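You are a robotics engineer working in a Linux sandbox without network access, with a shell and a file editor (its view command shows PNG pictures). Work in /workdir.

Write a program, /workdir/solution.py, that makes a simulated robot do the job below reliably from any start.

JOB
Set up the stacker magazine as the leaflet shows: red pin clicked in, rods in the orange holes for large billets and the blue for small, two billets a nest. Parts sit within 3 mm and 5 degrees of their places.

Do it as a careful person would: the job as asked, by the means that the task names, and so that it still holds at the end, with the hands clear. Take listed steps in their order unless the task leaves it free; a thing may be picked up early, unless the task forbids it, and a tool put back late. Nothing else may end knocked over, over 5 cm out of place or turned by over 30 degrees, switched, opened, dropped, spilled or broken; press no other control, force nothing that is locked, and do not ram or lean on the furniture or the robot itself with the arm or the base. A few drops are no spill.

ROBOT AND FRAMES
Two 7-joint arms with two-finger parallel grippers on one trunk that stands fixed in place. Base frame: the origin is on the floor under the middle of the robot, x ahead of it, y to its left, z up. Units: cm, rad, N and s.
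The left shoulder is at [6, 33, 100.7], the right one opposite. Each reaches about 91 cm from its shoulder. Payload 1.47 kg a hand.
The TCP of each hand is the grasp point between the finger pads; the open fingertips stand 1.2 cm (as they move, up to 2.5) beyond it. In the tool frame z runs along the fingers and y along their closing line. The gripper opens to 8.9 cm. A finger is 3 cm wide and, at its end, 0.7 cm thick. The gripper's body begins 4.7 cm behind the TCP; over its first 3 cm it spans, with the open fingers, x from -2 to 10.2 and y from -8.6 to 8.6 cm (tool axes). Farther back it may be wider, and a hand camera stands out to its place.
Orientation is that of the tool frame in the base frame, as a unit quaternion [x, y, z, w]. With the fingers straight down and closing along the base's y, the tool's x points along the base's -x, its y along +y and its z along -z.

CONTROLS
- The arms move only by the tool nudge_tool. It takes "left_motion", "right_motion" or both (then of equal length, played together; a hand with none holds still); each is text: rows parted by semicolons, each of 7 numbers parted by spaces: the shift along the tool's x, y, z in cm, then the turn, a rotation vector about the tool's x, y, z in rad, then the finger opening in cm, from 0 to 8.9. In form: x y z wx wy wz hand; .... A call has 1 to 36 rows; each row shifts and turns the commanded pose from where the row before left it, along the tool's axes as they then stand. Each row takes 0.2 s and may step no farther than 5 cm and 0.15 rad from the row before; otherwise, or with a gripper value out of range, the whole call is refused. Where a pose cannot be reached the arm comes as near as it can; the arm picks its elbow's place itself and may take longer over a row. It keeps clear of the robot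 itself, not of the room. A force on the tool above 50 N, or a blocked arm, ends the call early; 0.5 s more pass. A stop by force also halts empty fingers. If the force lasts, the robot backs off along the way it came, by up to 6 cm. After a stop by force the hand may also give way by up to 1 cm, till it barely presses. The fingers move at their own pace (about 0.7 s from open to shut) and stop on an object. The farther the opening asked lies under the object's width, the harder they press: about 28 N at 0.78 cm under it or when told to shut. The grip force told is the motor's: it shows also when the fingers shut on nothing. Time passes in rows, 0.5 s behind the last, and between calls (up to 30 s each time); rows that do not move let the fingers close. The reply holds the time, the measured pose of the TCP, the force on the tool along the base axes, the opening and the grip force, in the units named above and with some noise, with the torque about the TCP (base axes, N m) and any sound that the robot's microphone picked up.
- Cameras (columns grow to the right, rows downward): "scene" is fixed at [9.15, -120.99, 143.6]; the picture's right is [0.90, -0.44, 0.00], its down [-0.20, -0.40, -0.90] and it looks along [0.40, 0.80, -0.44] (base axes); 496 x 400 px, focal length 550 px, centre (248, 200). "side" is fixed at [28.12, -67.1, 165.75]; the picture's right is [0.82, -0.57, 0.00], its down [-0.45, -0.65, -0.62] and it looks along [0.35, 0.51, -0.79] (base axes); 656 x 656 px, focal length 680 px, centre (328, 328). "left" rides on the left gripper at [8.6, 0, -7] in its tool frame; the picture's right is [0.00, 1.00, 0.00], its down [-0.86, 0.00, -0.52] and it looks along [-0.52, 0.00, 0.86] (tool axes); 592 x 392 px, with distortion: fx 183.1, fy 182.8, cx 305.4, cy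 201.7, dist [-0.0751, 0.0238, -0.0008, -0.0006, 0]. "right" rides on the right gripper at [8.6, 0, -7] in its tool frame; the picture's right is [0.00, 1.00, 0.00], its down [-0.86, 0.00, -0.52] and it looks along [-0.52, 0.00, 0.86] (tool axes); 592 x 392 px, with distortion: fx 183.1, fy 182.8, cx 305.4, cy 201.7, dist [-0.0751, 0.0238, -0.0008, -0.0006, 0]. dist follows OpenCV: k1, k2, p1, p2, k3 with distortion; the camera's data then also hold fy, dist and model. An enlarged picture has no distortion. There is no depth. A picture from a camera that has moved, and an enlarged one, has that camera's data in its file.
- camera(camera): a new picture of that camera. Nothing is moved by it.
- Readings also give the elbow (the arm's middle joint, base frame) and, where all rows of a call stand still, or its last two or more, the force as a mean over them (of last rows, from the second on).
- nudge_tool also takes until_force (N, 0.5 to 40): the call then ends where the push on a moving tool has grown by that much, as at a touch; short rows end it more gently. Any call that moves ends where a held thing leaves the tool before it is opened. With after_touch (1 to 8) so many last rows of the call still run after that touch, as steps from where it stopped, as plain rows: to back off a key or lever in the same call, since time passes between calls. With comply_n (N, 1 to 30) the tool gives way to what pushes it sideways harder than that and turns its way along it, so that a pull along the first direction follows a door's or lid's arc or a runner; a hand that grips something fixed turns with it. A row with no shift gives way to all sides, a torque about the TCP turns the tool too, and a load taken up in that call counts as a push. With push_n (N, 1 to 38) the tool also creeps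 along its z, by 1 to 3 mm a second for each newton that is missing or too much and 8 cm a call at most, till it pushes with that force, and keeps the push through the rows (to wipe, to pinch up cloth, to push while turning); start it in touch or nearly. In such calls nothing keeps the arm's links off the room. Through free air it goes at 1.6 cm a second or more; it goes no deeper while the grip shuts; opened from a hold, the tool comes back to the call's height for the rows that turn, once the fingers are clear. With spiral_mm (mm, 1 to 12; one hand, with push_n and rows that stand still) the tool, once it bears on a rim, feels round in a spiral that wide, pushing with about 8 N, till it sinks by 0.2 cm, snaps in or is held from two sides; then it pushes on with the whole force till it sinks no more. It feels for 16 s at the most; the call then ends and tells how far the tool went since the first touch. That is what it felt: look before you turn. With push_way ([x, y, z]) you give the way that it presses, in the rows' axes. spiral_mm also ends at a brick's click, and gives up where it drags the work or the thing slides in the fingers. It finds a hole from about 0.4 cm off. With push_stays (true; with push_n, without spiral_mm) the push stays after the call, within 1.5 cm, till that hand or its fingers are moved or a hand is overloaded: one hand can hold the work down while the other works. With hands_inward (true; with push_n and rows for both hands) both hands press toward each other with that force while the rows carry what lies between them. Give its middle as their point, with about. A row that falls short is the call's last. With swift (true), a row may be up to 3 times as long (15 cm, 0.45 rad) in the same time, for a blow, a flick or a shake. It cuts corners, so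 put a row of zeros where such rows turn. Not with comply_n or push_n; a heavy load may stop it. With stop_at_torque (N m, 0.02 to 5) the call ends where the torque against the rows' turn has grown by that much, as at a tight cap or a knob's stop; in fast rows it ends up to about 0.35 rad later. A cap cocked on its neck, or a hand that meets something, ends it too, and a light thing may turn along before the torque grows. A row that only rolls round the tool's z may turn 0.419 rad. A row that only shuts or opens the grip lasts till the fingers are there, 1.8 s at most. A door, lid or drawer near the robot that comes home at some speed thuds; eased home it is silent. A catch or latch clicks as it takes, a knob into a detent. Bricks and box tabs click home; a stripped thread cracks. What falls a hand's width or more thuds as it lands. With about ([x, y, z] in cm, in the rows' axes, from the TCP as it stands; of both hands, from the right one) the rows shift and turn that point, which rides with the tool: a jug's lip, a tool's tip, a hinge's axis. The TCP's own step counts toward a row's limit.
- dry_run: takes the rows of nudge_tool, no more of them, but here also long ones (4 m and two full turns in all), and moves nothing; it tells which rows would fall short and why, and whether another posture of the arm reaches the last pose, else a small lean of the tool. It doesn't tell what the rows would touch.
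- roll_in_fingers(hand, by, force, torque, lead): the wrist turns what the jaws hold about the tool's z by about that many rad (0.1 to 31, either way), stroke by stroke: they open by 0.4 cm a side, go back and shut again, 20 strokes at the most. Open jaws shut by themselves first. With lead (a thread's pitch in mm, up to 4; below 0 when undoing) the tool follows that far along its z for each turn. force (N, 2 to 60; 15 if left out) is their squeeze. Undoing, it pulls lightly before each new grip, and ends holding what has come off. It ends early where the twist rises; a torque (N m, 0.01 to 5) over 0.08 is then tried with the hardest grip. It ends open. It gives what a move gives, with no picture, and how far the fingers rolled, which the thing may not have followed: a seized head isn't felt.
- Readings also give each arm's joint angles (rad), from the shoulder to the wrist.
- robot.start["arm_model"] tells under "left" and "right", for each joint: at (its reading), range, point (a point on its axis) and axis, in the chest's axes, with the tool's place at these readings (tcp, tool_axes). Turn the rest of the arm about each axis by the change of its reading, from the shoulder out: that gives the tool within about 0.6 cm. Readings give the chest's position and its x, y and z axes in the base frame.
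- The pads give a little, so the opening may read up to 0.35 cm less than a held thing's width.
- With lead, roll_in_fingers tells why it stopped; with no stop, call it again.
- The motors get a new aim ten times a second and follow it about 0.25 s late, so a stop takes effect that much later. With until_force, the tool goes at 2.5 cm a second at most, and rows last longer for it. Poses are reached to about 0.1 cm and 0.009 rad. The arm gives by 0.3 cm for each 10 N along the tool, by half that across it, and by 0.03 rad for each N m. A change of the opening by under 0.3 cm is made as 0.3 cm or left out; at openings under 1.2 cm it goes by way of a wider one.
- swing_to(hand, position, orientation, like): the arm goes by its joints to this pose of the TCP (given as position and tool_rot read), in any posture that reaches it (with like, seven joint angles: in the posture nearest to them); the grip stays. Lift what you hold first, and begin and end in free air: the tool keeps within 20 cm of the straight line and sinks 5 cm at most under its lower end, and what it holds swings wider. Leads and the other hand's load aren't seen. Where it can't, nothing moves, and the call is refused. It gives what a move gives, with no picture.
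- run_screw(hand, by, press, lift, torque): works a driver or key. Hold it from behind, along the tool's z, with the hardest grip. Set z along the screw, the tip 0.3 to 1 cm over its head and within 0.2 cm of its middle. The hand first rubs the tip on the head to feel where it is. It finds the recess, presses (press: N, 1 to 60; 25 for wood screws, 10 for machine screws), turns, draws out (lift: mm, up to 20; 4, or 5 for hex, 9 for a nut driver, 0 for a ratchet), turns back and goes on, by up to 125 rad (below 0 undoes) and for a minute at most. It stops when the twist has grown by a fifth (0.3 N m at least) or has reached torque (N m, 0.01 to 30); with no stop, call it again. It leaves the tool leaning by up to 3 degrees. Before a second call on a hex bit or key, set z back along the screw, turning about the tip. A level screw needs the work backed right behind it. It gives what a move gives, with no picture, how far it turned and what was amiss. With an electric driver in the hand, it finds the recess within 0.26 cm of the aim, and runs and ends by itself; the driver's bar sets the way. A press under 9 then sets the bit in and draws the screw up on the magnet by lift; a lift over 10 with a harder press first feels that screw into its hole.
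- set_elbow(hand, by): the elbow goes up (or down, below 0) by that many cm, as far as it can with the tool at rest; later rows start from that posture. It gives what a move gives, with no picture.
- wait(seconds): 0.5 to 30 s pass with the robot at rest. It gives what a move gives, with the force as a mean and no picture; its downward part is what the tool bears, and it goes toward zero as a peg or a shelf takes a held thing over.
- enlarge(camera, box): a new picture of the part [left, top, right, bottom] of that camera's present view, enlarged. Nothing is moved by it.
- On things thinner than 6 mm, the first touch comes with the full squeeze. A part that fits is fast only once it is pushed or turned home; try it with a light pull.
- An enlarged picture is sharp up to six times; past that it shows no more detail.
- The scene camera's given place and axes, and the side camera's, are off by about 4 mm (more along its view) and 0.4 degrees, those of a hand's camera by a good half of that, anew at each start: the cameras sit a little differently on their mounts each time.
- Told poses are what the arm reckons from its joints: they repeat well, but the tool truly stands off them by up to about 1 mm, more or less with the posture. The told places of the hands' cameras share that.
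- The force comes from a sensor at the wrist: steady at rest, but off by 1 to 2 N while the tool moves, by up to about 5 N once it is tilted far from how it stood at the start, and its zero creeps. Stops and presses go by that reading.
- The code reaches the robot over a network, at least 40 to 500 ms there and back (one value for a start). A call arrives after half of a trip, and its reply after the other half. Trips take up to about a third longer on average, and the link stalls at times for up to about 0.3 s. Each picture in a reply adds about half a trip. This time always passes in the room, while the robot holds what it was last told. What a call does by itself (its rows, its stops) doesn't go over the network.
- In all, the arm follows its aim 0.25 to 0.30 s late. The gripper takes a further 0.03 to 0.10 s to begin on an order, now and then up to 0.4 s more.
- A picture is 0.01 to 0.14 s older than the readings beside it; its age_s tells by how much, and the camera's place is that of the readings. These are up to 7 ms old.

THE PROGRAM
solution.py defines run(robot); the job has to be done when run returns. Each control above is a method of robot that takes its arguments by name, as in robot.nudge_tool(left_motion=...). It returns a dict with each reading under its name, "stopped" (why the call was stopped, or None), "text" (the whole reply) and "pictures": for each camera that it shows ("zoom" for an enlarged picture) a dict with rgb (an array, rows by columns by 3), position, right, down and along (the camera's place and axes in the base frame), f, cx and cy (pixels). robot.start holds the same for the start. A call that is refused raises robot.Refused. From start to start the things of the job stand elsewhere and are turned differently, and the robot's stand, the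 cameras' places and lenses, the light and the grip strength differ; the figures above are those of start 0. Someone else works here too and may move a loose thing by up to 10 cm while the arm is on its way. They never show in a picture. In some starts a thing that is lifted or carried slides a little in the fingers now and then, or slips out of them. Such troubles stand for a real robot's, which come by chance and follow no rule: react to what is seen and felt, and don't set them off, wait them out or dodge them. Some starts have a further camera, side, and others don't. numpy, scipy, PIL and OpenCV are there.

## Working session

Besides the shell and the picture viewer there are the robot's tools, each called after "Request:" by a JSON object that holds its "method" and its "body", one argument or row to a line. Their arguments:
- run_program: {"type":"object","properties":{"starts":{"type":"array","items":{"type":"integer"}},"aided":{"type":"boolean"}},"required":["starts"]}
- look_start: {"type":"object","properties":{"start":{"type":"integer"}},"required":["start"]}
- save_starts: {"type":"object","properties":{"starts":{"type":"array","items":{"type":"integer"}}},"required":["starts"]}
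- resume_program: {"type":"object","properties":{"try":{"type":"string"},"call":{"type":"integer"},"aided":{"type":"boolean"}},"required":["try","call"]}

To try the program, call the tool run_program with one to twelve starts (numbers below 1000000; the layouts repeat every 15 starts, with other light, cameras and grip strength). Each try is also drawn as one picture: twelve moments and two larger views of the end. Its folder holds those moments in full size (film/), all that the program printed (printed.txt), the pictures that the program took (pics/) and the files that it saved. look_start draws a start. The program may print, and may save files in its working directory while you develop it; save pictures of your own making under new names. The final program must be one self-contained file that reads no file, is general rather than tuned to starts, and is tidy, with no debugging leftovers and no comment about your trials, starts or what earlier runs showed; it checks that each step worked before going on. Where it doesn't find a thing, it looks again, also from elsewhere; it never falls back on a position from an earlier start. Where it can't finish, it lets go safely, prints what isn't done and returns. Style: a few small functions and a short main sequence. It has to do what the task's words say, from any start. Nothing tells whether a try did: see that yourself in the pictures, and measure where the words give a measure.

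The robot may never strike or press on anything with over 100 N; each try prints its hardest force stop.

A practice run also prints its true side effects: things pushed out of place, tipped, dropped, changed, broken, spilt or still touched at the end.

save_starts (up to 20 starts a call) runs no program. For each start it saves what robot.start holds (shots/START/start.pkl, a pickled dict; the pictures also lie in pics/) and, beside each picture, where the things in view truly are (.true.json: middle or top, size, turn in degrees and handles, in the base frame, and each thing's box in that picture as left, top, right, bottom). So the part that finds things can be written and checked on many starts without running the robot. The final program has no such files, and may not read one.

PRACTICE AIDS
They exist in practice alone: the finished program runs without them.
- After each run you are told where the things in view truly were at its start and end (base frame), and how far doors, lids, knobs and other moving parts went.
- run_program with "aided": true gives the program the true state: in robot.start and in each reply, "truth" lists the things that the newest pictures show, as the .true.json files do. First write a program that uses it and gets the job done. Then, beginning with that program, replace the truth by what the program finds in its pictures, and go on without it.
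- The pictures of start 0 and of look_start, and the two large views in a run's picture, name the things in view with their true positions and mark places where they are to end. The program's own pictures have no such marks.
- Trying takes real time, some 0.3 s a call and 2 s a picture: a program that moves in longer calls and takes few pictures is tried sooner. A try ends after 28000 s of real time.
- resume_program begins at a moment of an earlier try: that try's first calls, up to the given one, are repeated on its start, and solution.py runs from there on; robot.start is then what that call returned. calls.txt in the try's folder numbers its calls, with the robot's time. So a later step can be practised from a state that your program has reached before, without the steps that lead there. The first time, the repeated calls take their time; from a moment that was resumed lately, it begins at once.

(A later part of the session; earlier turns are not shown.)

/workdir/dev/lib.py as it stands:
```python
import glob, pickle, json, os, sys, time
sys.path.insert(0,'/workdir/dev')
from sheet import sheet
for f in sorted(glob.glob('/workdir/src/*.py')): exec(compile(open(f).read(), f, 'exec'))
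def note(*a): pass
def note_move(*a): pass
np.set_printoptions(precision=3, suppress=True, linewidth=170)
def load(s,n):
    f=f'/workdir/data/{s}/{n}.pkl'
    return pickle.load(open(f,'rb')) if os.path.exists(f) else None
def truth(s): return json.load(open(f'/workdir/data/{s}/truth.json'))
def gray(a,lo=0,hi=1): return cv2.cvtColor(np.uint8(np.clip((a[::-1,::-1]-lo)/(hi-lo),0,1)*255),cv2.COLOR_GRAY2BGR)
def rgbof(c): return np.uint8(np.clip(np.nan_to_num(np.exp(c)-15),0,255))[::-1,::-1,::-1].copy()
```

```bash
cd /workdir; cat src/g_act.py; cat dev/t6.py; cat dev/build.py
```

```text
# ---------------------------------------------------------------- handling the parts

# Where a rod that has missed its hole is tried next.
PECKS = np.vstack([np.zeros(3), 0.42 * heading(np.arange(6) * 60 * DEG), 0.8 * heading(np.arange(10) * 36 * DEG)])


def seen_near(view, bench, part, reach=1.5):
    """The part as a close view shows it near where it should be, or None."""
    if part.kind is PIN:
        overlap, pin = (fit_pin(view, bench, [part]) if part.axis[2] > 0.7 else
                        loose_pin(view, bench, part.top - 1.3 * part.axis))
        note('   pin', part.top, overlap, pin.top, pin.bearing / DEG)  #DEV
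        return pin if overlap > 0.6 else None
    top = find_circle(view, part.top, part.kind.radius, reach)
    return None if top is None else replace(part, top=top)


def hover(arms, bench, move):
    """Brings the open hand above the part of a move."""
    make_way(arms, move.arm)
    move.arm.travel(at_height(move.grip_tcp, carry_height(bench)), move.taking.yaw, move.taking.tilt)
    move.arm.spread(max(move.arm.opening, min(move.hold.opening + 2, WIDEST)))


def straighten(arm, bench, rod):
    """Pinches a rod that leans in the rack upright, as which it then stays; gives the rod as it now stands."""
    top = min((on(bench.rack, hole, ROD.length - RACK_DEPTH) for hole in RACK_HOLES + [SPARE_HOLE]),
              key=lambda top: apart(top, rod.top))
    if not 0.65 < math.dist(top, rod.top) < 1.6:
        return rod
    across = math.atan2(*(rod.top - top)[1::-1]) + 90 * DEG - arm.azimuth(top)
    yaw = arm.azimuth(top) + np.clip(wrapped(2 * across) / 2, -0.7, 0.7)
    tcp = top - frame(yaw, USUAL) @ (0, 0, fingertip(1.2) - 0.5)
    note('STRAIGHTEN', rod.top, top)  #DEV
    arm.travel(at_height(tcp, carry_height(bench)), yaw, USUAL)
    arm.opening = 4.2
    if arm.move(tcp, frame(yaw, USUAL), until_force=4):
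        arm.grip(1.4)
        arm.grip(4.2)
    arm.rise(carry_height(bench))
    return seen_near(arm.look(), bench, replace(rod, top=top)) or rod


def examine(arm, bench, part):
    """Notes exactly where the part under the hand is. A fallen rod or billet is known from many views already."""
    if part.lying and part.kind is not PIN:
        return part
    seen = seen_near(arm.look(), bench, part)
    if seen is None:
        raise Trouble(f"a {part.kind.name} is not where it was")
    seen = straighten(arm, bench, seen) if part.kind is ROD else seen
    bench.forget(part)
    bench.loose.append(seen)
    return seen


def holding(arm, hold):
    return abs(arm.width - hold.width) < 0.55


def take(bench, move):
    """Grips a part and lifts it; gives the hold as it came about."""
    arm, hold, part, pose, tcp = move.arm, move.hold, move.part, move.taking, move.grip_tcp
    arm.travel(at_height(tcp, carry_height(bench)), pose.yaw, pose.tilt)
    arm.opening = hold.opening
    arm.move(at_height(tcp, min(tcp[2] + 4, arm.tcp[2])), pose.axes, until_force=8)
    if not part.lying or part.kind is PIN:
        seen = seen_near(arm.look(), bench, part)
        if seen is None or apart(seen.top, part.top) > 0.7:
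            raise Trouble(f"a {part.kind.name} has been moved")
    if arm.move(tcp, pose.axes, until_force=6):
        arm.grip(hold.width - 0.9)
    if not (arm.gripping and holding(arm, hold)):
        bench.failed.append(tcp)
        raise Trouble(f"the fingers missed a {part.kind.name}")
    hold = replace(hold, point=hold.point + arm.axes.T @ (tcp - arm.tcp) * (1, 0, 1))
    bench.forget(part)
    if not (arm.rise(carry_height(bench, part.kind)) and holding(arm, hold)):
        raise Trouble(f"a {part.kind.name} was lost in lifting")
    return hold


def aim(arm, bench, hold, place):
    """From one picture of the held part and the plate below it: the TCP that brings the part to its place."""
    arm.stay()
    view, held = arm.look(), Part(place.kind, arm.tcp + arm.axes @ hold.top, place.axis)
    seen = place.kind is not ROD and seen_near(view, bench, held) or held
    drift = plate_drift(view, bench.plate, place.top) * (bench.floor(place.top) == bench.plate[2])
    note('   aim: held off (tool)', arm.axes.T @ (seen.top - held.top), 'drift', drift)  #DEV
    return arm.tcp + place.top + drift - seen.top


def ease_down(arm, unloaded, force, lowest):
    """Pushes down in short steps up to a force, a height or a snap. It gives way sideways, or the part would jam."""
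    aim_at = arm.tcp
    for _ in range(40):
        load = arm.force - unloaded
        if load[2] > force or arm.tcp[2] < lowest or "snap" in arm.heard:
            break
        step = np.append(np.clip(0.03 * load[:2], -0.1, 0.1), -0.14)
        aim_at = aim_at + step
        arm.play([(*(arm.axes.T @ step), 0, 0, 0), np.zeros(6), np.zeros(6)])
    if aim_at[2] < arm.tcp[2] - 0.3:
        arm.play([(*(arm.axes.T @ (0.85 * (arm.tcp - aim_at))), 0, 0, 0)])


def insert(arm, kind, axes, tcp):
    """Feels the held pin or rod into the hole below it; tells whether it is in. A long rod would tip in a spiral."""
    rim = tcp[2] + 1.2
    for offset in PECKS if kind is ROD else PECKS[:1]:
        arm.move(tcp + offset + 2.7 * UP, axes, until_force=8)
        unloaded = arm.force
        arm.move(tcp + offset - 0.4 * UP, axes, until_force=8)
        note('   put: short by', arm.tcp - tcp)  #DEV
        if kind is PIN and arm.tcp[2] > rim:
            arm.stay(push_n=10, spiral_mm=5, push_way=list(-arm.axes[2]))
            note('   spiral: short by', arm.tcp - tcp)  #DEV
        if arm.tcp[2] < rim if kind is PIN else arm.tcp[2] > tcp[2] + 0.3:
            ease_down(arm, unloaded, 23 if kind is PIN else 9, tcp[2] - 0.6)
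            note('   eased: short by', arm.tcp - tcp)  #DEV
        if arm.tcp[2] < rim or not arm.gripping:
            break
        arm.move(at_height(arm.tcp, tcp[2] + 2.7))
    return arm.tcp[2] < rim


def put(bench, move, hold):
    """Carries the held part to its place, feels it in and lets go."""
    arm, place, pose = move.arm, move.place, move.putting
    tcp = pose.tcp(hold, place)
    arm.travel(at_height(tcp, carry_height(bench, place.kind)), pose.yaw, pose.tilt)
    if not place.lying:
        tcp = aim(arm, bench, hold, place) + pose.rise * UP
    arm.move(at_height(tcp, arm.tcp[2]), pose.axes)
    if not holding(arm, hold):
        raise Trouble(f"a {place.kind.name} was lost on the way")
    if place.kind in (PIN, ROD) and not place.lying:
        arrived = insert(arm, place.kind, pose.axes, tcp)
    else:
        arm.move(tcp, pose.axes, until_force=6)
        note('   put: short by', arm.tcp - tcp)  #DEV
        arrived = arm.tcp[2] < tcp[2] + (1.5 if place.lying else 0.8)
    if not (arrived and holding(arm, hold)):
        raise Trouble(f"a {place.kind.name} did not get to its place")
    arm.grip(hold.loose)
    arm.rise(carry_height(bench))


def let_go(bench, move):
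    """Frees the hand after a failed step. What it still holds is lowered to where it was taken from."""
    arm, tcp = move.arm, move.grip_tcp
    if arm.gripping:
        if apart(arm.tcp, tcp) > 1:
            with suppress(Trouble):
                arm.travel(at_height(tcp, carry_height(bench, move.part.kind)), move.taking.yaw, move.taking.tilt)
        arm.move(at_height(arm.tcp, min(arm.tcp[2], tcp[2])), until_force=6)
        arm.grip(arm.width + 0.9)
    arm.rise(carry_height(bench))


def press_home(arm, bench, place):
    """Presses on the pin's head with the shut fingertips until it snaps in; tells whether it did."""
    for turn in (0, 30, -30):
        if "snap" in arm.heard:
            return True
        tilt, yaw = 20 * DEG, arm.azimuth(place.top) + turn * DEG
        tcp = place.top - frame(yaw, tilt) @ (-1.5, 0, fingertip(0))
        arm.travel(at_height(tcp, carry_height(bench)), yaw, tilt)
        arm.spread(0.0)
        arm.move(tcp + 2.5 * UP, frame(yaw, tilt))
        unloaded = arm.force
        arm.move(tcp, until_force=4)
        ease_down(arm, unloaded, 35, tcp[2] - 0.5)
        note('   press', arm.tcp - tcp)  #DEV
        arm.rise(carry_height(bench))
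    return "snap" in arm.heard


def next_move(arms, bench, goal):
    """The next move towards a goal. A fallen part goes first, as it may be in the way and gets harder to reach."""
    parts = [part for part in bench.loose if part.kind is goal.kind]
    fallen = [part for part in parts if part.lying or bench.floor(part.top) == bench.plate[2]]
    for group in [[part] for part in fallen] + [[part for part in parts if part not in fallen]]:
        move = plan(arms, bench, takings(arms, bench, group), goal)
        if move:
            return move
    return None


def fill(arms, bench, goal):
    """Brings a part to a place, surveying the bench and trying anew where a step fails."""
    for attempt in range(12):
        if any(part.kind is goal.kind and math.dist(part.top, goal.top) < 0.7 for part in bench.loose):
            break
        move = next_move(arms, bench, goal)
        if move is None and attempt > 1:
            raise Trouble(f"no {goal.kind.name} is in reach")
        try:
            if move is None:
                raise Trouble(f"no {goal.kind.name} is in reach")
            hover(arms, bench, move)
            part = examine(move.arm, bench, move.part)
            move = plan(arms, bench, takings([move.arm], bench, [part]), goal) or move
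            note_plan(move, goal)  #DEV
            move.arm.heard = ""
            put(bench, move, take(bench, move))
            if move.place is not goal:
                bench.loose.append(move.place)
            elif press_home(move.arm, bench, goal) if goal.kind is PIN else seen_near(move.arm.look(), bench, goal, 0.6):
                break
            else:
                raise Trouble(f"a {goal.kind.name} does not sit in its place")
        except Trouble as trouble:
            note('TROUBLE', trouble)  #DEV
            if move:
                let_go(bench, move)
            survey(arms, bench)
    else:
        raise Trouble(f"no {goal.kind.name} could be put in its place")
    bench.forget(goal)
    bench.placed.append(goal)


def centre(arms, bench, billet):
    """Shifts a top billet, which the rods leave some play, to the middle of its nest."""
    moves = [Move(0, arm, hold, billet, best_pose(arm, bench, hold, billet, orientations(bench, hold, billet),
                                                  hold.loose, billet, 1.25))
             for arm, hold in product(arms, holds(bench, billet))]
    move = min(moves, key=lambda move: move.taking.cost)
    arm, axes = move.arm, move.taking.axes
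    hover(arms, bench, move)
    for allowed in (0.15, 0.15, 0.2, 0.3):
        arm.stay()
        view = arm.look()
        seen, drift = seen_near(view, bench, billet, 0.8), plate_drift(view, bench.plate, billet.top)
        if seen is None:
            break
        offset, tcp = seen.top - billet.top - drift, move.grip_tcp + drift
        note('CENTRE', billet.kind.name, offset, 'drift', drift, truth_off(billet))  #DEV
        if np.linalg.norm(offset) < allowed:
            return
        arm.opening = move.hold.loose
        if arm.move(tcp + offset, axes, until_force=6):
            arm.grip(move.hold.width - 0.4)
            arm.move(arm.tcp - offset, until_force=10)
            arm.grip(move.hold.loose)
        arm.rise(carry_height(bench))
    raise Trouble(f"a {billet.kind.name} does not sit in the middle of its nest")


def goals(bench, kinds):
    """The places to fill, in the leaflet's order."""
    plate, nests = bench.plate, list(zip(NESTS, kinds))
    yield Part(PIN, on(plate, RED_HOLE, PIN.length - PIN_SHAFT), UP)
    for nest, kind in nests:
        for hole in ORANGE if kind is LARGE else BLUE:
            yield Part(ROD, on(plate, nest + hole, ROD.length - HOLE_DEPTH), UP)
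    for layer in (1, 2):
        for nest, kind in nests:
            yield Part(kind, on(plate, nest, layer * kind.length), UP)


def run(robot):
    robot = Recorder(robot)  #DEV
    arms = [Arm(robot, "left"), Arm(robot, "right")]
    try:
        bench = find_bench(arms)
        views = survey(arms, bench)
        _pickle.dump(dict(plate=bench.plate, rack=bench.rack, leaflet=bench.leaflet), open('bench.pkl', 'wb'))  #DEV
        for goal in goals(bench, [label_kind(views, bench, nest) for nest in NESTS]):
            fill(arms, bench, goal)
        for billet in bench.placed[-len(NESTS):]:
            centre(arms, bench, billet)
    except Trouble as trouble:
        print("Not done:", trouble)
        note('NOT DONE', trouble)  #DEV
    for arm in sorted(arms, key=lambda arm: -apart(arm.tcp, arm.home)):
        with suppress(Trouble):
            arm.park()
from lib import *
def note_move(*a): pass
W=pickle.load(open('tmp/worlds.pkl','rb'))
class Rb: start=pickle.load(open('shots/0/start.pkl','rb'))
arms=[Arm(Rb,'left'),Arm(Rb,'right')]
def desc(m): return '%s t%.0f y%.0f c%.1f>t%.0f y%.0f c%.1f%s'%(m.arm.side[0],m.taking.tilt/DEG,m.taking.yaw/DEG,m.taking.cost,m.putting.tilt/DEG,m.putting.yaw/DEG,m.putting.cost,' r%.1f'%m.putting.rise if m.putting.rise else '')
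pinonly='pin' in sys.argv
for s in map(int,[a for a in sys.argv[1:] if a!='pin']):
    w=W[s]; b=Bench(w['plate']); b.rack=w['rack']; b.leaflet=w['leaflet']
    for a in arms: a.keep_from(b.plate[1]+WALL)
    b.loose=[Part(PIN,*w['pin'])]+[Part(ROD,on(b.rack,h,6.9),UP) for h in RACK_HOLES]+[Part(LARGE if 'large' in n else SMALL,q,UP) for n,q in w['billets']]
    t0=time.time(); out=[]; worst=0
    for g in list(goals(b,[LARGE,SMALL,LARGE]))[:1 if pinonly else 99]:
        for i in range(3):
            t1=time.time(); m=plan(arms,b,takings(arms,b,[p for p in b.loose if p.kind is g.kind]),g); worst=max(worst,time.time()-t1)
            if m is None: out.append('FAIL '+g.kind.name); break
            b.loose.remove(m.part); out.append(g.kind.name[0]+':'+desc(m)+('' if m.place is g else ' STAGE w%.1f %s %.0f'%(m.hold.width,m.place.top[:2].round(),m.place.bearing/DEG)))
            if m.place is g: b.placed.append(g); break
            b.loose.append(m.place)
    print(s,'rack %.0f'%b.rack[1],'%.0fs worst %.0f'%(time.time()-t0,worst),' | '.join(out if len(sys.argv)<4 else [o for o in out if o[0] in 'pF' or 'STAGE' in o]+[''.join(o[2] for o in out)]))
import glob, sys
src=''.join(open(f).read() for f in sorted(glob.glob('/workdir/src/*.py')))
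if 'final' in sys.argv: src=''.join(l for l in src.splitlines(True) if not l.rstrip().endswith('#DEV'))
else: src+=open('/workdir/dev/devtail.py').read()
compile(src,'solution.py','exec'); open('/workdir/solution.py','w').write(src); print(len(src.splitlines()),'lines')
```

```bash
cd /workdir; nproc; cat dev/lib.py dev/devtail.py dev/t15.py dev/mode_drop.py; cat dev/ed.py dev/lg.sh dev/ev.sh; ls runs
```

```text
2
import glob, pickle, json, os, sys, time
sys.path.insert(0,'/workdir/dev')
from sheet import sheet
for f in sorted(glob.glob('/workdir/src/*.py')): exec(compile(open(f).read(), f, 'exec'))
def note(*a): pass
def note_move(*a): pass
np.set_printoptions(precision=3, suppress=True, linewidth=170)
def load(s,n):
    f=f'/workdir/data/{s}/{n}.pkl'
    return pickle.load(open(f,'rb')) if os.path.exists(f) else None
def truth(s): return json.load(open(f'/workdir/data/{s}/truth.json'))
def gray(a,lo=0,hi=1): return cv2.cvtColor(np.uint8(np.clip((a[::-1,::-1]-lo)/(hi-lo),0,1)*255),cv2.COLOR_GRAY2BGR)
def rgbof(c): return np.uint8(np.clip(np.nan_to_num(np.exp(c)-15),0,255))[::-1,::-1,::-1].copy()


import pickle as _pickle, time as _time, json as _json
np.set_printoptions(precision=2, suppress=True, linewidth=200)
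_S = dict(n=0, calls=0, t0=_time.time(), truth={})
def note(*a): print(*[round(float(x), 2) if isinstance(x, (float, np.floating)) else x for x in a], file=open('log.txt', 'a'))
def note_move(arm, options):
    r = arm.reply
    extra = [l.replace('; the commanded pose', '|').split('|')[0] for l in r['text'].split('\n') if not l.startswith(('left_', 'right_', 'chest', 't:', 'stops so far'))]
    import re
    extra = [e for e in (re.sub(r'(left|right) joints allow a turn.*?\]', '', l) for l in extra) if e.strip()]
    held = []
    for t in r.get('truth') or []:
        c = np.array(t['centre'])
        if np.linalg.norm(c - arm.tcp) < 7 and arm.width > arm.opening + 0.3 and abs((arm.axes.T @ (c - arm.tcp))[1]) < 0.8 and apart(c, arm.tcp) < 2.5 + 3 * (t.get('tilt', 0) > 45):
            held += ['HELD', arm.axes.T @ (c - arm.tcp), 'tilt', t.get('tilt')]
    note('      #%d t%.0f %s' % (_S['calls'], r['t'], arm.side[0]), arm.tcp, 'y%.0f t%.0f w%.2f/%.1f' % (math.atan2(arm.axes[0, 1], -arm.axes[1, 1]) / DEG, math.atan2(arm.axes[2, 0], -arm.axes[2, 2]) / DEG, arm.width, arm.opening), 'F', np.array(r[arm.side + '_contact_force']).round(0), {k: v for k, v in options.items() if k != 'push_way'} or '', 'E%.0f' % r[arm.side + '_elbow'][1], *held, *extra)
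def note_shot(arm, shot):
    _pickle.dump(dict(shot, t=arm.reply['t'], mount=arm.mount, tcp=arm.tcp, tool=arm.axes, side=arm.side, width=arm.width, truth=_S.get('last')), open('s%03d.pkl' % _S['calls'], 'wb'))
    note('      #%d shot' % _S['calls'], arm.side)
def note_plan(m, goal):
    note('MOVE', m.arm.side, m.part.kind.name, m.part.top, 'y%.0f t%.0f' % (m.taking.yaw / DEG, m.taking.tilt / DEG), 'w', m.hold.width, '->', m.place.top, 'y%.0f t%.0f rise %.1f' % (m.putting.yaw / DEG, m.putting.tilt / DEG, m.putting.rise), 'cost', m.cost, '' if m.place is goal else 'STAGE', 'real %.0f' % (_time.time() - _S['t0']))
class Recorder:
    def __init__(self, robot):
        self._r = robot; self.start = dict(robot.start); self.Refused = robot.Refused
        if 'arm_model' not in self.start: self.start['arm_model'] = _MODEL
    def __getattr__(self, name):
        def call(**kw):
            _S['calls'] += 1
            r = getattr(self._r, name)(**kw)
            if r.get('truth'): _S['last'] = r['truth']
            return r
        return call
_MODEL = {'left': {'at': [0.64315, -0.40841, -0.27053, 2.12319, -0.10559, 1.4118, -2.73144], 'range': [[-3.05433, 3.05433], [-2.02458, 2.05949], [-3.05433, 3.05433], [-0.05236, 3.15905], [-3.05433, 3.05433], [-1.65806, 3.10669], [-3.05433, 3.05433]], 'point': [[6.0, 33.0, 0.0], [6.0, 33.0, 0.0], [-3.31, 39.98, 26.89], [1.24, 38.32, 28.9], [33.69, 25.09, 31.18], [33.69, 25.09, 31.18], [40.68, 22.03, 21.5]], 'axis': [[0.0, 0.0, -1.0], [0.5997, 0.8002, 0.0], [0.3178, -0.2382, -0.9177], [0.3816, 0.9182, -0.1062], [-0.9056, 0.3944, 0.1557], [0.399, 0.9169, -0.002], [-0.0017, 0.0029, 1.0]], 'slides': [False, False, False, False, False, False, False], 'tcp': [40.7, 21.99, 6.52], 'tool_axes': [[-1.0, 0.0003, -0.0017], [0.0003, 1.0, -0.0029],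 [0.0017, -0.0029, -1.0]]}, 'right': {'at': [1.0177, -0.48956, -0.37123, 2.12599, -0.17261, 1.47829, -2.4398], 'range': [[-3.05433, 3.05433], [-2.02458, 2.05949], [-3.05433, 3.05433], [-0.05236, 3.15905], [-3.05433, 3.05433], [-1.65806, 3.10669], [-3.05433, 3.05433]], 'point': [[6.0, -33.0, 0.0], [6.0, -33.0, 0.0], [-1.24, -44.73, 25.86], [2.65, -42.05, 28.16], [30.07, -20.56, 32.59], [30.07, -20.56, 32.59], [35.87, -15.65, 22.88]], 'axis': [[0.0, 0.0, 1.0], [-0.8509, 0.5253, 0.0], [-0.2471, -0.4002, 0.8825], [-0.6247, 0.762, 0.1706], [0.7597, 0.6436, -0.0927], [-0.6465, 0.763, -0.0004], [0.0, -0.0005, -1.0]], 'slides': [False, False, False, False, False, False, False], 'tcp': [35.87, -15.66, 7.9], 'tool_axes': [[-1.0, -0.0011, 0.0], [-0.0011, 1.0, -0.0005], [0.0, -0.0005, -1.0]]}}

def truth_off(part):
    for t in _S.get('last') or []:
        if math.dist(t['centre'], part.middle) < 1.5: return 'truth', t['centre']
    return ''
exec(open('/workdir/dev/t14.py').read().split("if __name__")[0])
def note(*a): print('   ',*[round(float(x),2) if isinstance(x,(float,np.floating)) else x for x in a])
def truth_placed(B,T):
    G=list(goals(B,[LARGE,SMALL,LARGE]))
    return [g for g in G if any(math.dist(g.middle,t['centre'])<.6 for t in T)]
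if __name__=='__main__':
  for run,first in (('021_start49',293),('022_start55',148),('022_start56',240),('022_start57',96),('022_start52',62)):
    B,vs,T=case(run,first); print(run,len(vs),[(t['centre'],t['yaw']+90,t['tilt']) for t in T if 3<t['tilt']<170])
    B.placed=truth_placed(B,T)+([] if '49' in run else [next(goals(B,[]))])
    t0=time.time(); print(take_stock(vs[:4],B,False),'%.0fs'%(time.time()-t0),'rack rods',sum(t['name']=='guide rod' and t['tilt']<10 and t['centre'][2]<79.2 for t in T))
    t0=time.time(); print(take_stock(vs,B,True),'%.0fs'%(time.time()-t0))

def run(robot):
    robot = Recorder(robot)
    arms = [Arm(robot, "left"), Arm(robot, "right")]
    bench = find_bench(arms)
    views = survey(arms, bench)
    G = list(goals(bench, [LARGE, SMALL, LARGE]))
    for g in G[1:4]: fill(arms, bench, g)
    def drop(goal, share, tip=0):
        try:
            move = plan(arms, bench, takings(arms, bench, [p for p in bench.loose if p.kind is goal.kind]), goal)
            approach(arms, bench, move); arm = move.arm
            hold = take(bench, move)
            if share:
                to = at_height(move.putting.tcp(hold, goal), arm.tcp[2])
                arm.travel(arm.tcp + share * (to - arm.tcp), move.taking.yaw, move.taking.tilt)
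            if tip:
                arm.travel(arm.tcp, move.taking.yaw, move.taking.tilt - tip * DEG); arm.move(arm.tcp - 8 * UP)
            arm.grip(hold.width + 0.6); arm.stay(8); arm.rise(carry_height(bench))
            note('DROP', goal.kind.name, share, tip, arm.tcp)
            arm.shot(WIDE)
        except Trouble as t: note('TROUBLE', t); arm.grip(arm.width + 1); arm.rise(carry_height(bench))
    for share in (0, 0, 0.3, 0.6, 0.85): drop(G[5], share)
    drop(G[4], 0.85)
    drop(G[14], 0); drop(G[15], 0); drop(G[14], 0, 55); drop(G[15], 0, 55); drop(G[15], 0.8)
    note('SURVEY')
    for spots in LOOKOUTS: overview(arms, bench.plate[1], spots)
    T = {}
    import glob
    for f in sorted(glob.glob('s*.pkl'))[-12:]:
        for t in _pickle.load(open(f, 'rb'))['truth'] or []:
            T[tuple(np.round(t['centre']))] = t
    note('CLOSE')
    odd = [t for t in T.values() if 10 < t.get('tilt', 0) < 170]
    for t in sorted(odd, key=lambda t: -t['centre'][1]):
        c = np.array(t['centre']); note('ODD', t['name'], c, t.get('tilt'), t.get('turn'))
        arm = arms[0] if c[1] > -3 else arms[1]
        if c[2] < 70: continue
        make_way(arms, arm)
        try:
            arm.travel(at_height(c, 91), arm.azimuth(c), 25 * DEG); arm.shot()
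        except Trouble as e: note('TROUBLE', e)
    _pickle.dump(dict(plate=bench.plate, rack=bench.rack, leaflet=bench.leaflet, placed=[(p.kind.name, p.top) for p in bench.placed], truth=list(T.values())), open('bench.pkl', 'wb'))
def sub(f, *pairs):
    f='/workdir/'+f
    s=open(f).read()
    for a,b in pairs:
        assert s.count(a)==1,(f,a,s.count(a))
        s=s.replace(a,b)
    open(f,'w').write(s)
#!/bin/bash
# lg.sh run from to [width]
sed -n "$2,$3p" runs/$1/log.txt | sed -E 's/ (left|right) joints allow a turn about the tool.s z of: \[[^]]*\]//; s/^ +#/#/; s/  +/ /g; s/\[ /[/g; s/(left|right) hand out of reach, approached as far as the arm can/OOR/' | cut -c1-${4:-200}
#!/bin/bash
# ev.sh run : events
grep -n 'MOVE\|TROUBLE\|NOT SEEN\|snap\|left the tool\|leant\|   pin\|spiral:' runs/$1/log.txt | sed -E 's/  +/ /g; s/\[ /[/g; s/ real [0-9]+//; s/ rise 0.0//' | cut -c1-${2:-140} | head -${3:-40}
002_start0
003_start0
004_start0
005_start15
005_start16
005_start17
005_start18
005_start19
005_start20
005_start21
005_start22
006_start20
006_start21
006_start22
006_start23
006_start24
006_start25
006_start26
006_start27
006_start28
006_start29
007_start30
008_start30
009_start30
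010_start30
011_start30
012_start30
013_start30
014_start31
014_start38
015_start38
016_start38
016_start43
017_start32
017_start37
017_start38
017_start44
018_start32
019_start44
020_start38
020_start44
021_start45
021_start49
022_start50
022_start51
022_start52
022_start53
022_start54
022_start55
022_start56
022_start57
```

```bash
cd /workdir; sed -i 's/b.loose.remove(m.part)/b.forget(m.part)/' dev/t6.py; (for g in "15 16 17 18" "19 20 21 22" "23 24 25 26" "27 28 29"; do OMP_NUM_THREADS=1 python dev/t6.py $g > tmp/t6_$(echo $g | cut -c1-2).txt 2>&1 & done; wait); cat tmp/t6_15.txt tmp/t6_19.txt tmp/t6_23.txt tmp/t6_27.txt
```

```text
15 rack 24 30s worst 6 p:l t30 y51 c1.6>t30 y0 c1.7 STAGE w2.4 [60. -8.] 0 | p:r t-15 y-0 c2.7>t75 y30 c2.5 | lrllllllllllrlrrrrrr
16 rack 24 28s worst 4 p:l t20 y45 c3.5>t20 y-135 c3.0 STAGE w1.0 [59. -7.] 45 | p:r t-15 y45 c2.9>t75 y30 c3.1 | lrllllllllllrlrrrrrr
17 rack 29 26s worst 7 p:r t20 y0 c2.3>t20 y27 c3.5 r0.2 STAGE w4.8 [67. -8.] 135 | p:r t-15 y135 c7.2>t75 y30 c2.5 | rrllllllllllllrrlrrr
18 rack 24 15s worst 2 p:l t-15 y-105 c4.0>t75 y-30 c2.5 | lllllllllllrlrrrrrr
19 rack 24 26s worst 2 p:r t-25 y183 c5.0>t65 y53 c2.4 | rllllllllrlllrrrrrr
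20 rack 29 29s worst 6 p:l t30 y-33 c2.2>t30 y-0 c1.5 STAGE w1.0 [60. -3.] 0 | p:r t-15 y-0 c3.0>t75 y30 c2.5 | lrllllllllllllrrrrrr
21 rack 29 19s worst 2 p:l t-15 y147 c4.8>t75 y-30 c3.1 | lllllllllllllrrrrrr
22 rack 44 21s worst 7 p:l t0 y0 c4.7>t0 y-39 c4.4 r0.2 STAGE w4.7 [67.  4.] -135 | p:l t-15 y-135 c7.1>t75 y-30 c2.5 | llllllllllllllllllrr
23 rack 14 29s worst 5 p:r t0 y180 c6.3>t0 y24 c4.1 r0.2 STAGE w4.8 [ 69. -22.] 90 | p:r t-15 y90 c6.5>t75 y15 c2.5 | rrllllrrlrrrrrlrrrrr
24 rack 24 29s worst 4 p:l t5 y-42 c2.2>t5 y-0 c2.2 STAGE w1.0 [60. -9.] 0 | p:r t-15 y0 c2.7>t75 y30 c2.5 | lrllllllllrlrlrrrrrr
25 rack 24 29s worst 6 p:l t20 y-48 c1.9>t20 y-0 c2.3 STAGE w1.0 [60. -5.] 0 | p:r t-15 y0 c2.9>t75 y8 c2.6 | lrllllllllrlllrrrrrr
26 rack 24 14s worst 2 p:r t-15 y156 c10.8>t75 y0 c3.2 | rllllllllrlrlrrrrrr
27 rack 34 19s worst 2 p:l t-15 y42 c3.3>t75 y-22 c2.5 | lllllllllllllrrlrrr
28 rack 19 33s worst 8 p:l t20 y-39 c1.8>t20 y0 c1.7 STAGE w2.4 [60. -2.] 0 | p:r t-15 y0 c3.4>t75 y23 c2.7 | lrllllllllrrrlrrrrrr
29 rack 29 27s worst 4 p:l t15 y-0 c5.3>t15 y-27 c2.1 STAGE w4.8 [56. -5.] -135 | p:l t-15 y-135 c3.7>t75 y-45 c2.6 | llllllllllllllrrlrrr
```

```bash
cd /workdir; bash dev/lg.sh 022_start52 28 80 170
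```

```text
#25 shot left
#26 t45 l [69.05 18.41 92.94] y18 t22 w8.88/8.9 F [0. -1. 0.] {'swing': 0.01} E29
#27 t47 l [69.08 18.42 92.91] y62 t25 w8.88/8.9 F [0. -1. 0.] {'swing': 0.01} E24
#28 shot left
calibrate [0.11 -0.11 0.54 -0. 0. 0. 72.07 11.58 77.39 -0. ] [24, 17, 24, 17] 0.17
calibrate [0.11 -0.11 0.56 -0. 0. 0. 72.07 11.58 77.37 -0. ] [24, 17, 24, 17] 0.15
#29 t50 l [68.99 18.43 94.73] y62 t25 w8.88/8.9 F [0. -1. 0.] E24
#30 t53 l [61.98 25.5 106.67] y-0 t30 w8.88/8.9 F [0. -1. 0.] {'swing': 0.01} E32
#31 shot left
#32 t55 l [66.04 51.4 106.7 ] y-0 t30 w8.88/8.9 F [0. -1. 0.] {'swing': 0.05} E36
#33 shot left
#34 t58 l [50.01 42.25 107.15] y-2 t15 w8.88/8.9 F [0. -0. 1.] {'swing': 0.03} E32
#35 t59 l [34. 32.97 107.69] y-0 t0 w8.88/8.9 F [-0. -0. 0.] {'swing': 0.01} E33
#36 t61 r [47.93 -17.81 107.3 ] y-3 t14 w8.88/8.9 F [0. -0. -0.] {'swing': 0.01} E-34
#37 t63 r [61.9 -2.44 106.61] y-0 t30 w8.88/8.9 F [-0. 1. -0.] {'swing': 0.02} E-27
#38 shot right
#39 t64 r [65.93 -28.68 106.64] y0 t30 w8.88/8.9 F [0. -0. -0.] {'swing': 0.17} E-32
#40 shot right
rack 0.83 [70.1 44. 83.6 0. ]
stock pin 1 0.90 [62.5 14.9] -0.06 [66.2 17.5] 0.70 [62.5 14.9] 0.50 [93.5 68.7] 0.89 [62.4 14.8] -0.19 [66.3 17.3]
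stock rod 12 0.84 [63.2 39.4] 0.85 [63.2 44. ] 0.86 [63.2 48.6] 0.83 [67.8 39.4] 0.88 [67.8 44. ] 0.87 [67.8 48.6] 0.80 [72.4 39.4] 0.87 [72.4 44. ] 0.83 [72.4 48.6] 0.79
stock large billet 4 0.96 [54.6 -0.8] 0.94 [79. -39.2] 0.94 [67.9 -13.8] 0.93 [55.2 12.6]
stock small billet 2 0.93 [63.1 -22.7] 0.92 [71.2 -21.5]
label 247.26
label -235.18
label 240.56
#41 t73 r [34.05 -32.95 107.68] y-0 t0 w8.88/8.9 F [0. 0. 0.] {'swing': 0.0} E-33
#42 t75 l [62.25 17.11 91.21] y-0 t-0 w8.88/8.9 F [0. -0. 0.] {'swing': 0.01} E28
#43 shot left
 pin [62.5 14.88 75.4 ] 0.93 [62.61 14.82 75.4 ] -96.0
MOVE left pin [62.61 14.82 75.4 ] y0 t0 w 4.7 -> [58.8 26.5 75.4] y96 t0 rise 0.0 cost 18.01 STAGE real 102
#44 t79 l [62.25 17.1 80.77] y0 t-0 w6.89/6.9 F [0. -0. 0.] E28
#45 shot left
 pin [62.61 14.82 75.4 ] 0.73 [62.61 14.82 75.4 ] -96.0
#46 t82 l [62.31 17.07 76.78] y-0 t0 w6.89/6.9 F [0. -0. 0.] {'until_force': 6} E27
#47 t83 l [62.31 17.07 76.79] y-0 t0 w4.63/3.8 F [0. -0. 0.] E27
#48 t85 l [62.25 17.04 91.21] y-0 t-0 w4.63/3.8 F [0. -0. -0.] E28
#49 t88 l [56.52 25.94 91.26] y96 t-0 w4.63/3.8 F [0. -0. -0.] {'swing': 0.07} E31
#50 t89 l [56.61 26. 80.72] y96 t0 w4.63/3.8 F [0. -1. -0.] E31
#51 t92 l [56.56 25.93 76.83] y96 t-0 w4.63/3.8 F [0. -1. -0.] {'until_force': 6} E31
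 put: short by [0. -0.03 0.04]
#52 t93 l [56.56 25.93 76.85] y96 t-0 w5.64/5.6 F [0. -1. 0.] E30
#53 t95 l [56.45 25.94 91.17] y96 t-0 w5.64/5.6 F [0. -0. -0.] E31
#54 t98 l [59.35 26.48 91.17] y-0 t-15 w5.64/5.6 F [0. -0. 0.] {'swing': 0.03} E31
#55 t99 l [59.36 26.48 91.25] y-0 t-15 w6.53/6.5 F [0. -0. 0.] E31
#56 shot left
 pin [58.8 26.5 75.4] 0.84 [58.9 26.77 75.4 ] 3.0
MOVE left pin [58.9 26.77 75.4 ] y3 t-15 w 2.4 -> [66.25 17.22 80.2 ] y-30 t75 rise 0.0 cost 5.46 real 132
#57 t101 l [59.41 26.8 81.24] y3 t-15 w4.51/4.5 F [0. -0. 0.] E31
#58 shot left
 pin [58.9 26.77 75.4 ] -1.76 [56.31 26.16 75.4 ] 69.0
TROUBLE a pin has been moved
#59 t103 l [59.4 26.79 81.24] y3 t-15 w5.52/5.5 F [0. -0. 0.] E31 heard: thud
```

```bash
cd /workdir; cat dev/t14.py | head -40; (OMP_NUM_THREADS=1 timeout 560 python dev/t15.py 2>&1 | cut -c1-200)
```

```text
exec(open('/workdir/dev/lib.py').read())
def V(run,n):
    d=pickle.load(open(f'/workdir/runs/{run}/s{n:03d}.pkl','rb')); return View(d,d['mount'])
def case(run,first):
    b=pickle.load(open(f'runs/{run}/bench.pkl','rb')); B=Bench(b['plate']); B.rack,B.leaflet=b['rack'],b['leaflet']
    ns=[int(f[-7:-4]) for f in sorted(glob.glob(f'runs/{run}/s*.pkl'))]; vs=[V(run,n) for n in ns if n>=first]
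    vs=[v for v in vs if v.shot['f']<300 and v.shot['tcp'][2]>105][:12]
    T={tuple(np.round(t['centre'])):t for v in vs for t in v.shot['truth'] or []}
    return B,vs,list(T.values())
if __name__=='__main__':
  for run,first in (('021_start49',293),('022_start55',148),('022_start56',240),('022_start57',96)):
    B,vs,T=case(run,first); print(run,len(vs),[(t['centre'],t['yaw']+90,t['tilt']) for t in T if 10<t['tilt']<170])
    for kind in (ROD,)+((SMALL,LARGE) if '49' in run else ()):
        t0=time.time(); F=sorted(fallen_in(vs,B,kind),key=lambda x:-x[0]); out=[]
        for s,p in F:
            if all(np.linalg.norm(p.middle-q.middle)>1 for _,q in out): out.append((s,p))
        print(' ',kind.name,len(F),'%.0fs'%(time.time()-t0))
        for s,p in out[:6]: print('    %.2f'%s,p.middle.round(2),'b%.0f e%.0f'%(p.bearing/DEG,math.asin(p.axis[2])/DEG))
021_start49 12 [([84.8, 5.1, 74.6], 22.0, 90), ([62.8, 19.6, 78.9], 0.0, 7), ([65.7, 17.1, 77.2], 10.0, 90), ([69.9, 14.6, 74.6], -10.0, 90), ([74.6, 22.2, 77.2], 50.0, 90)]
    stock pin 0 0.89 0.84 0.46 -0.06 -0.27
    stock rod 5 0.82 0.80 0.75 0.68 0.67
    stock large billet 2 0.95 0.93 0.65 0.61
    stock small billet 1 0.92
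False 4s rack rods 5
    stock pin 0 0.89 0.86 0.84 0.81 0.80 0.76 0.46 0.25 0.23 0.18 0.04 -0.06 -0.27 -0.29
    stock rod 4 0.89 0.87 0.85 0.85 0.80
    stock large billet 1 0.96 0.95 0.93 0.61
    stock small billet 1 0.93
    FOUND rod 0.97 [74.707 22.244 77.228] b-130 e0
    FOUND rod 0.92 [65.768 17.197 77.228] b-170 e0
    FOUND rod 0.9 [84.908  4.985 74.728] b-158 e0
    FOUND rod 0.9 [69.887 14.712 74.728] b170 e0
    stock rod 0 0.97 0.97 0.97 0.97 0.97 0.97 0.97 0.97 0.97 0.97 0.97 0.97 0.97 0.97
    FOUND large billet 0.89 [ 69.891 -25.203  79.328] b0 e90
    stock large billet 0 0.96 0.95 0.93 0.89 0.74 0.72 0.71 0.67 0.66 0.65 0.65 0.65 0.64 0.64
    FOUND small billet 0.8 [61.61  -8.548 75.928] b-171 e0
    stock small billet 0 0.93 0.80 0.80 0.80 0.80 0.80 0.79 0.68 0.68 0.58 0.49 0.00 0.00 0.00
True 111s
022_start55 12 [([72.0, 1.2, 77.8], -28.0, 90)]
    stock rod 1 0.86 0.84 0.82 0.73 0.73 0.71 0.70 0.69
    stock large billet 0 0.95 0.94 0.94 0.93
    stock small billet 0 0.93 0.92
False 2s rack rods 8
    stock rod 1 0.90 0.89 0.87 0.87 0.85 0.85 0.82 0.80
    stock large billet 0 0.95 0.95 0.94 0.94
    stock small billet 0 0.94 0.93
    FOUND rod 0.89 [72.047  1.138 77.951] b152 e0
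    stock rod 0 0.90 0.89 0.89 0.89 0.89 0.89 0.89 0.89 0.89 0.89 0.89 0.89 0.89 0.88
True 70s
022_start56 12 [([72.6, -20.2, 77.8], 90.0, 90)]
    stock rod 1 0.73 0.69
    stock large billet 0 0.94 0.94 0.93 0.93
    stock small billet 0 0.94 0.93
False 2s rack rods 2
    stock rod 1 0.83 0.81 0.61
    stock large billet 0 0.94 0.94 0.94 0.93
    stock small billet 0 0.94 0.94
    FOUND rod 0.96 [ 72.569 -20.347  77.903] b90 e0
    stock rod 0 0.96 0.96 0.96 0.96 0.96 0.96 0.96 0.96 0.96 0.96 0.96 0.84 0.84 0.84
True 77s
022_start57 12 [([90.6, 13.3, 74.6], -81.0, 90)]
    stock rod 2 0.87 0.87 0.82 0.78 0.76 0.75 0.74 0.74 0.68 0.66
    stock large billet 0 0.93 0.93 0.93 0.92
    stock small billet 0 0.94 0.90
False 2s rack rods 10
    stock rod 1 0.90 0.89 0.89 0.88 0.88 0.88 0.88 0.87 0.87 0.86
    stock large billet 0 0.95 0.93 0.93 0.92
    stock small billet 0 0.94 0.91
    FOUND rod 0.91 [90.801 13.206 74.694] b100 e0
    stock rod 0 0.91 0.91 0.91 0.91 0.91 0.91 0.91 0.91 0.91 0.91 0.91 0.91 0.91 0.90
True 60s
022_start52 12 []
    stock rod 2 0.87 0.86 0.86 0.85 0.79 0.77 0.76 0.75 0.71 0.70 0.67 0.66
    stock large billet 0 0.96 0.95 0.94 0.94
    stock small billet 0 0.93 0.93
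False 2s rack rods 12
    stock rod 0 0.90 0.90 0.89 0.89 0.89 0.89 0.88 0.88 0.87 0.87 0.86 0.85
    stock large billet 0 0.97 0.95 0.95 0.94
    stock small billet 0 0.94 0.93
True 5s
```

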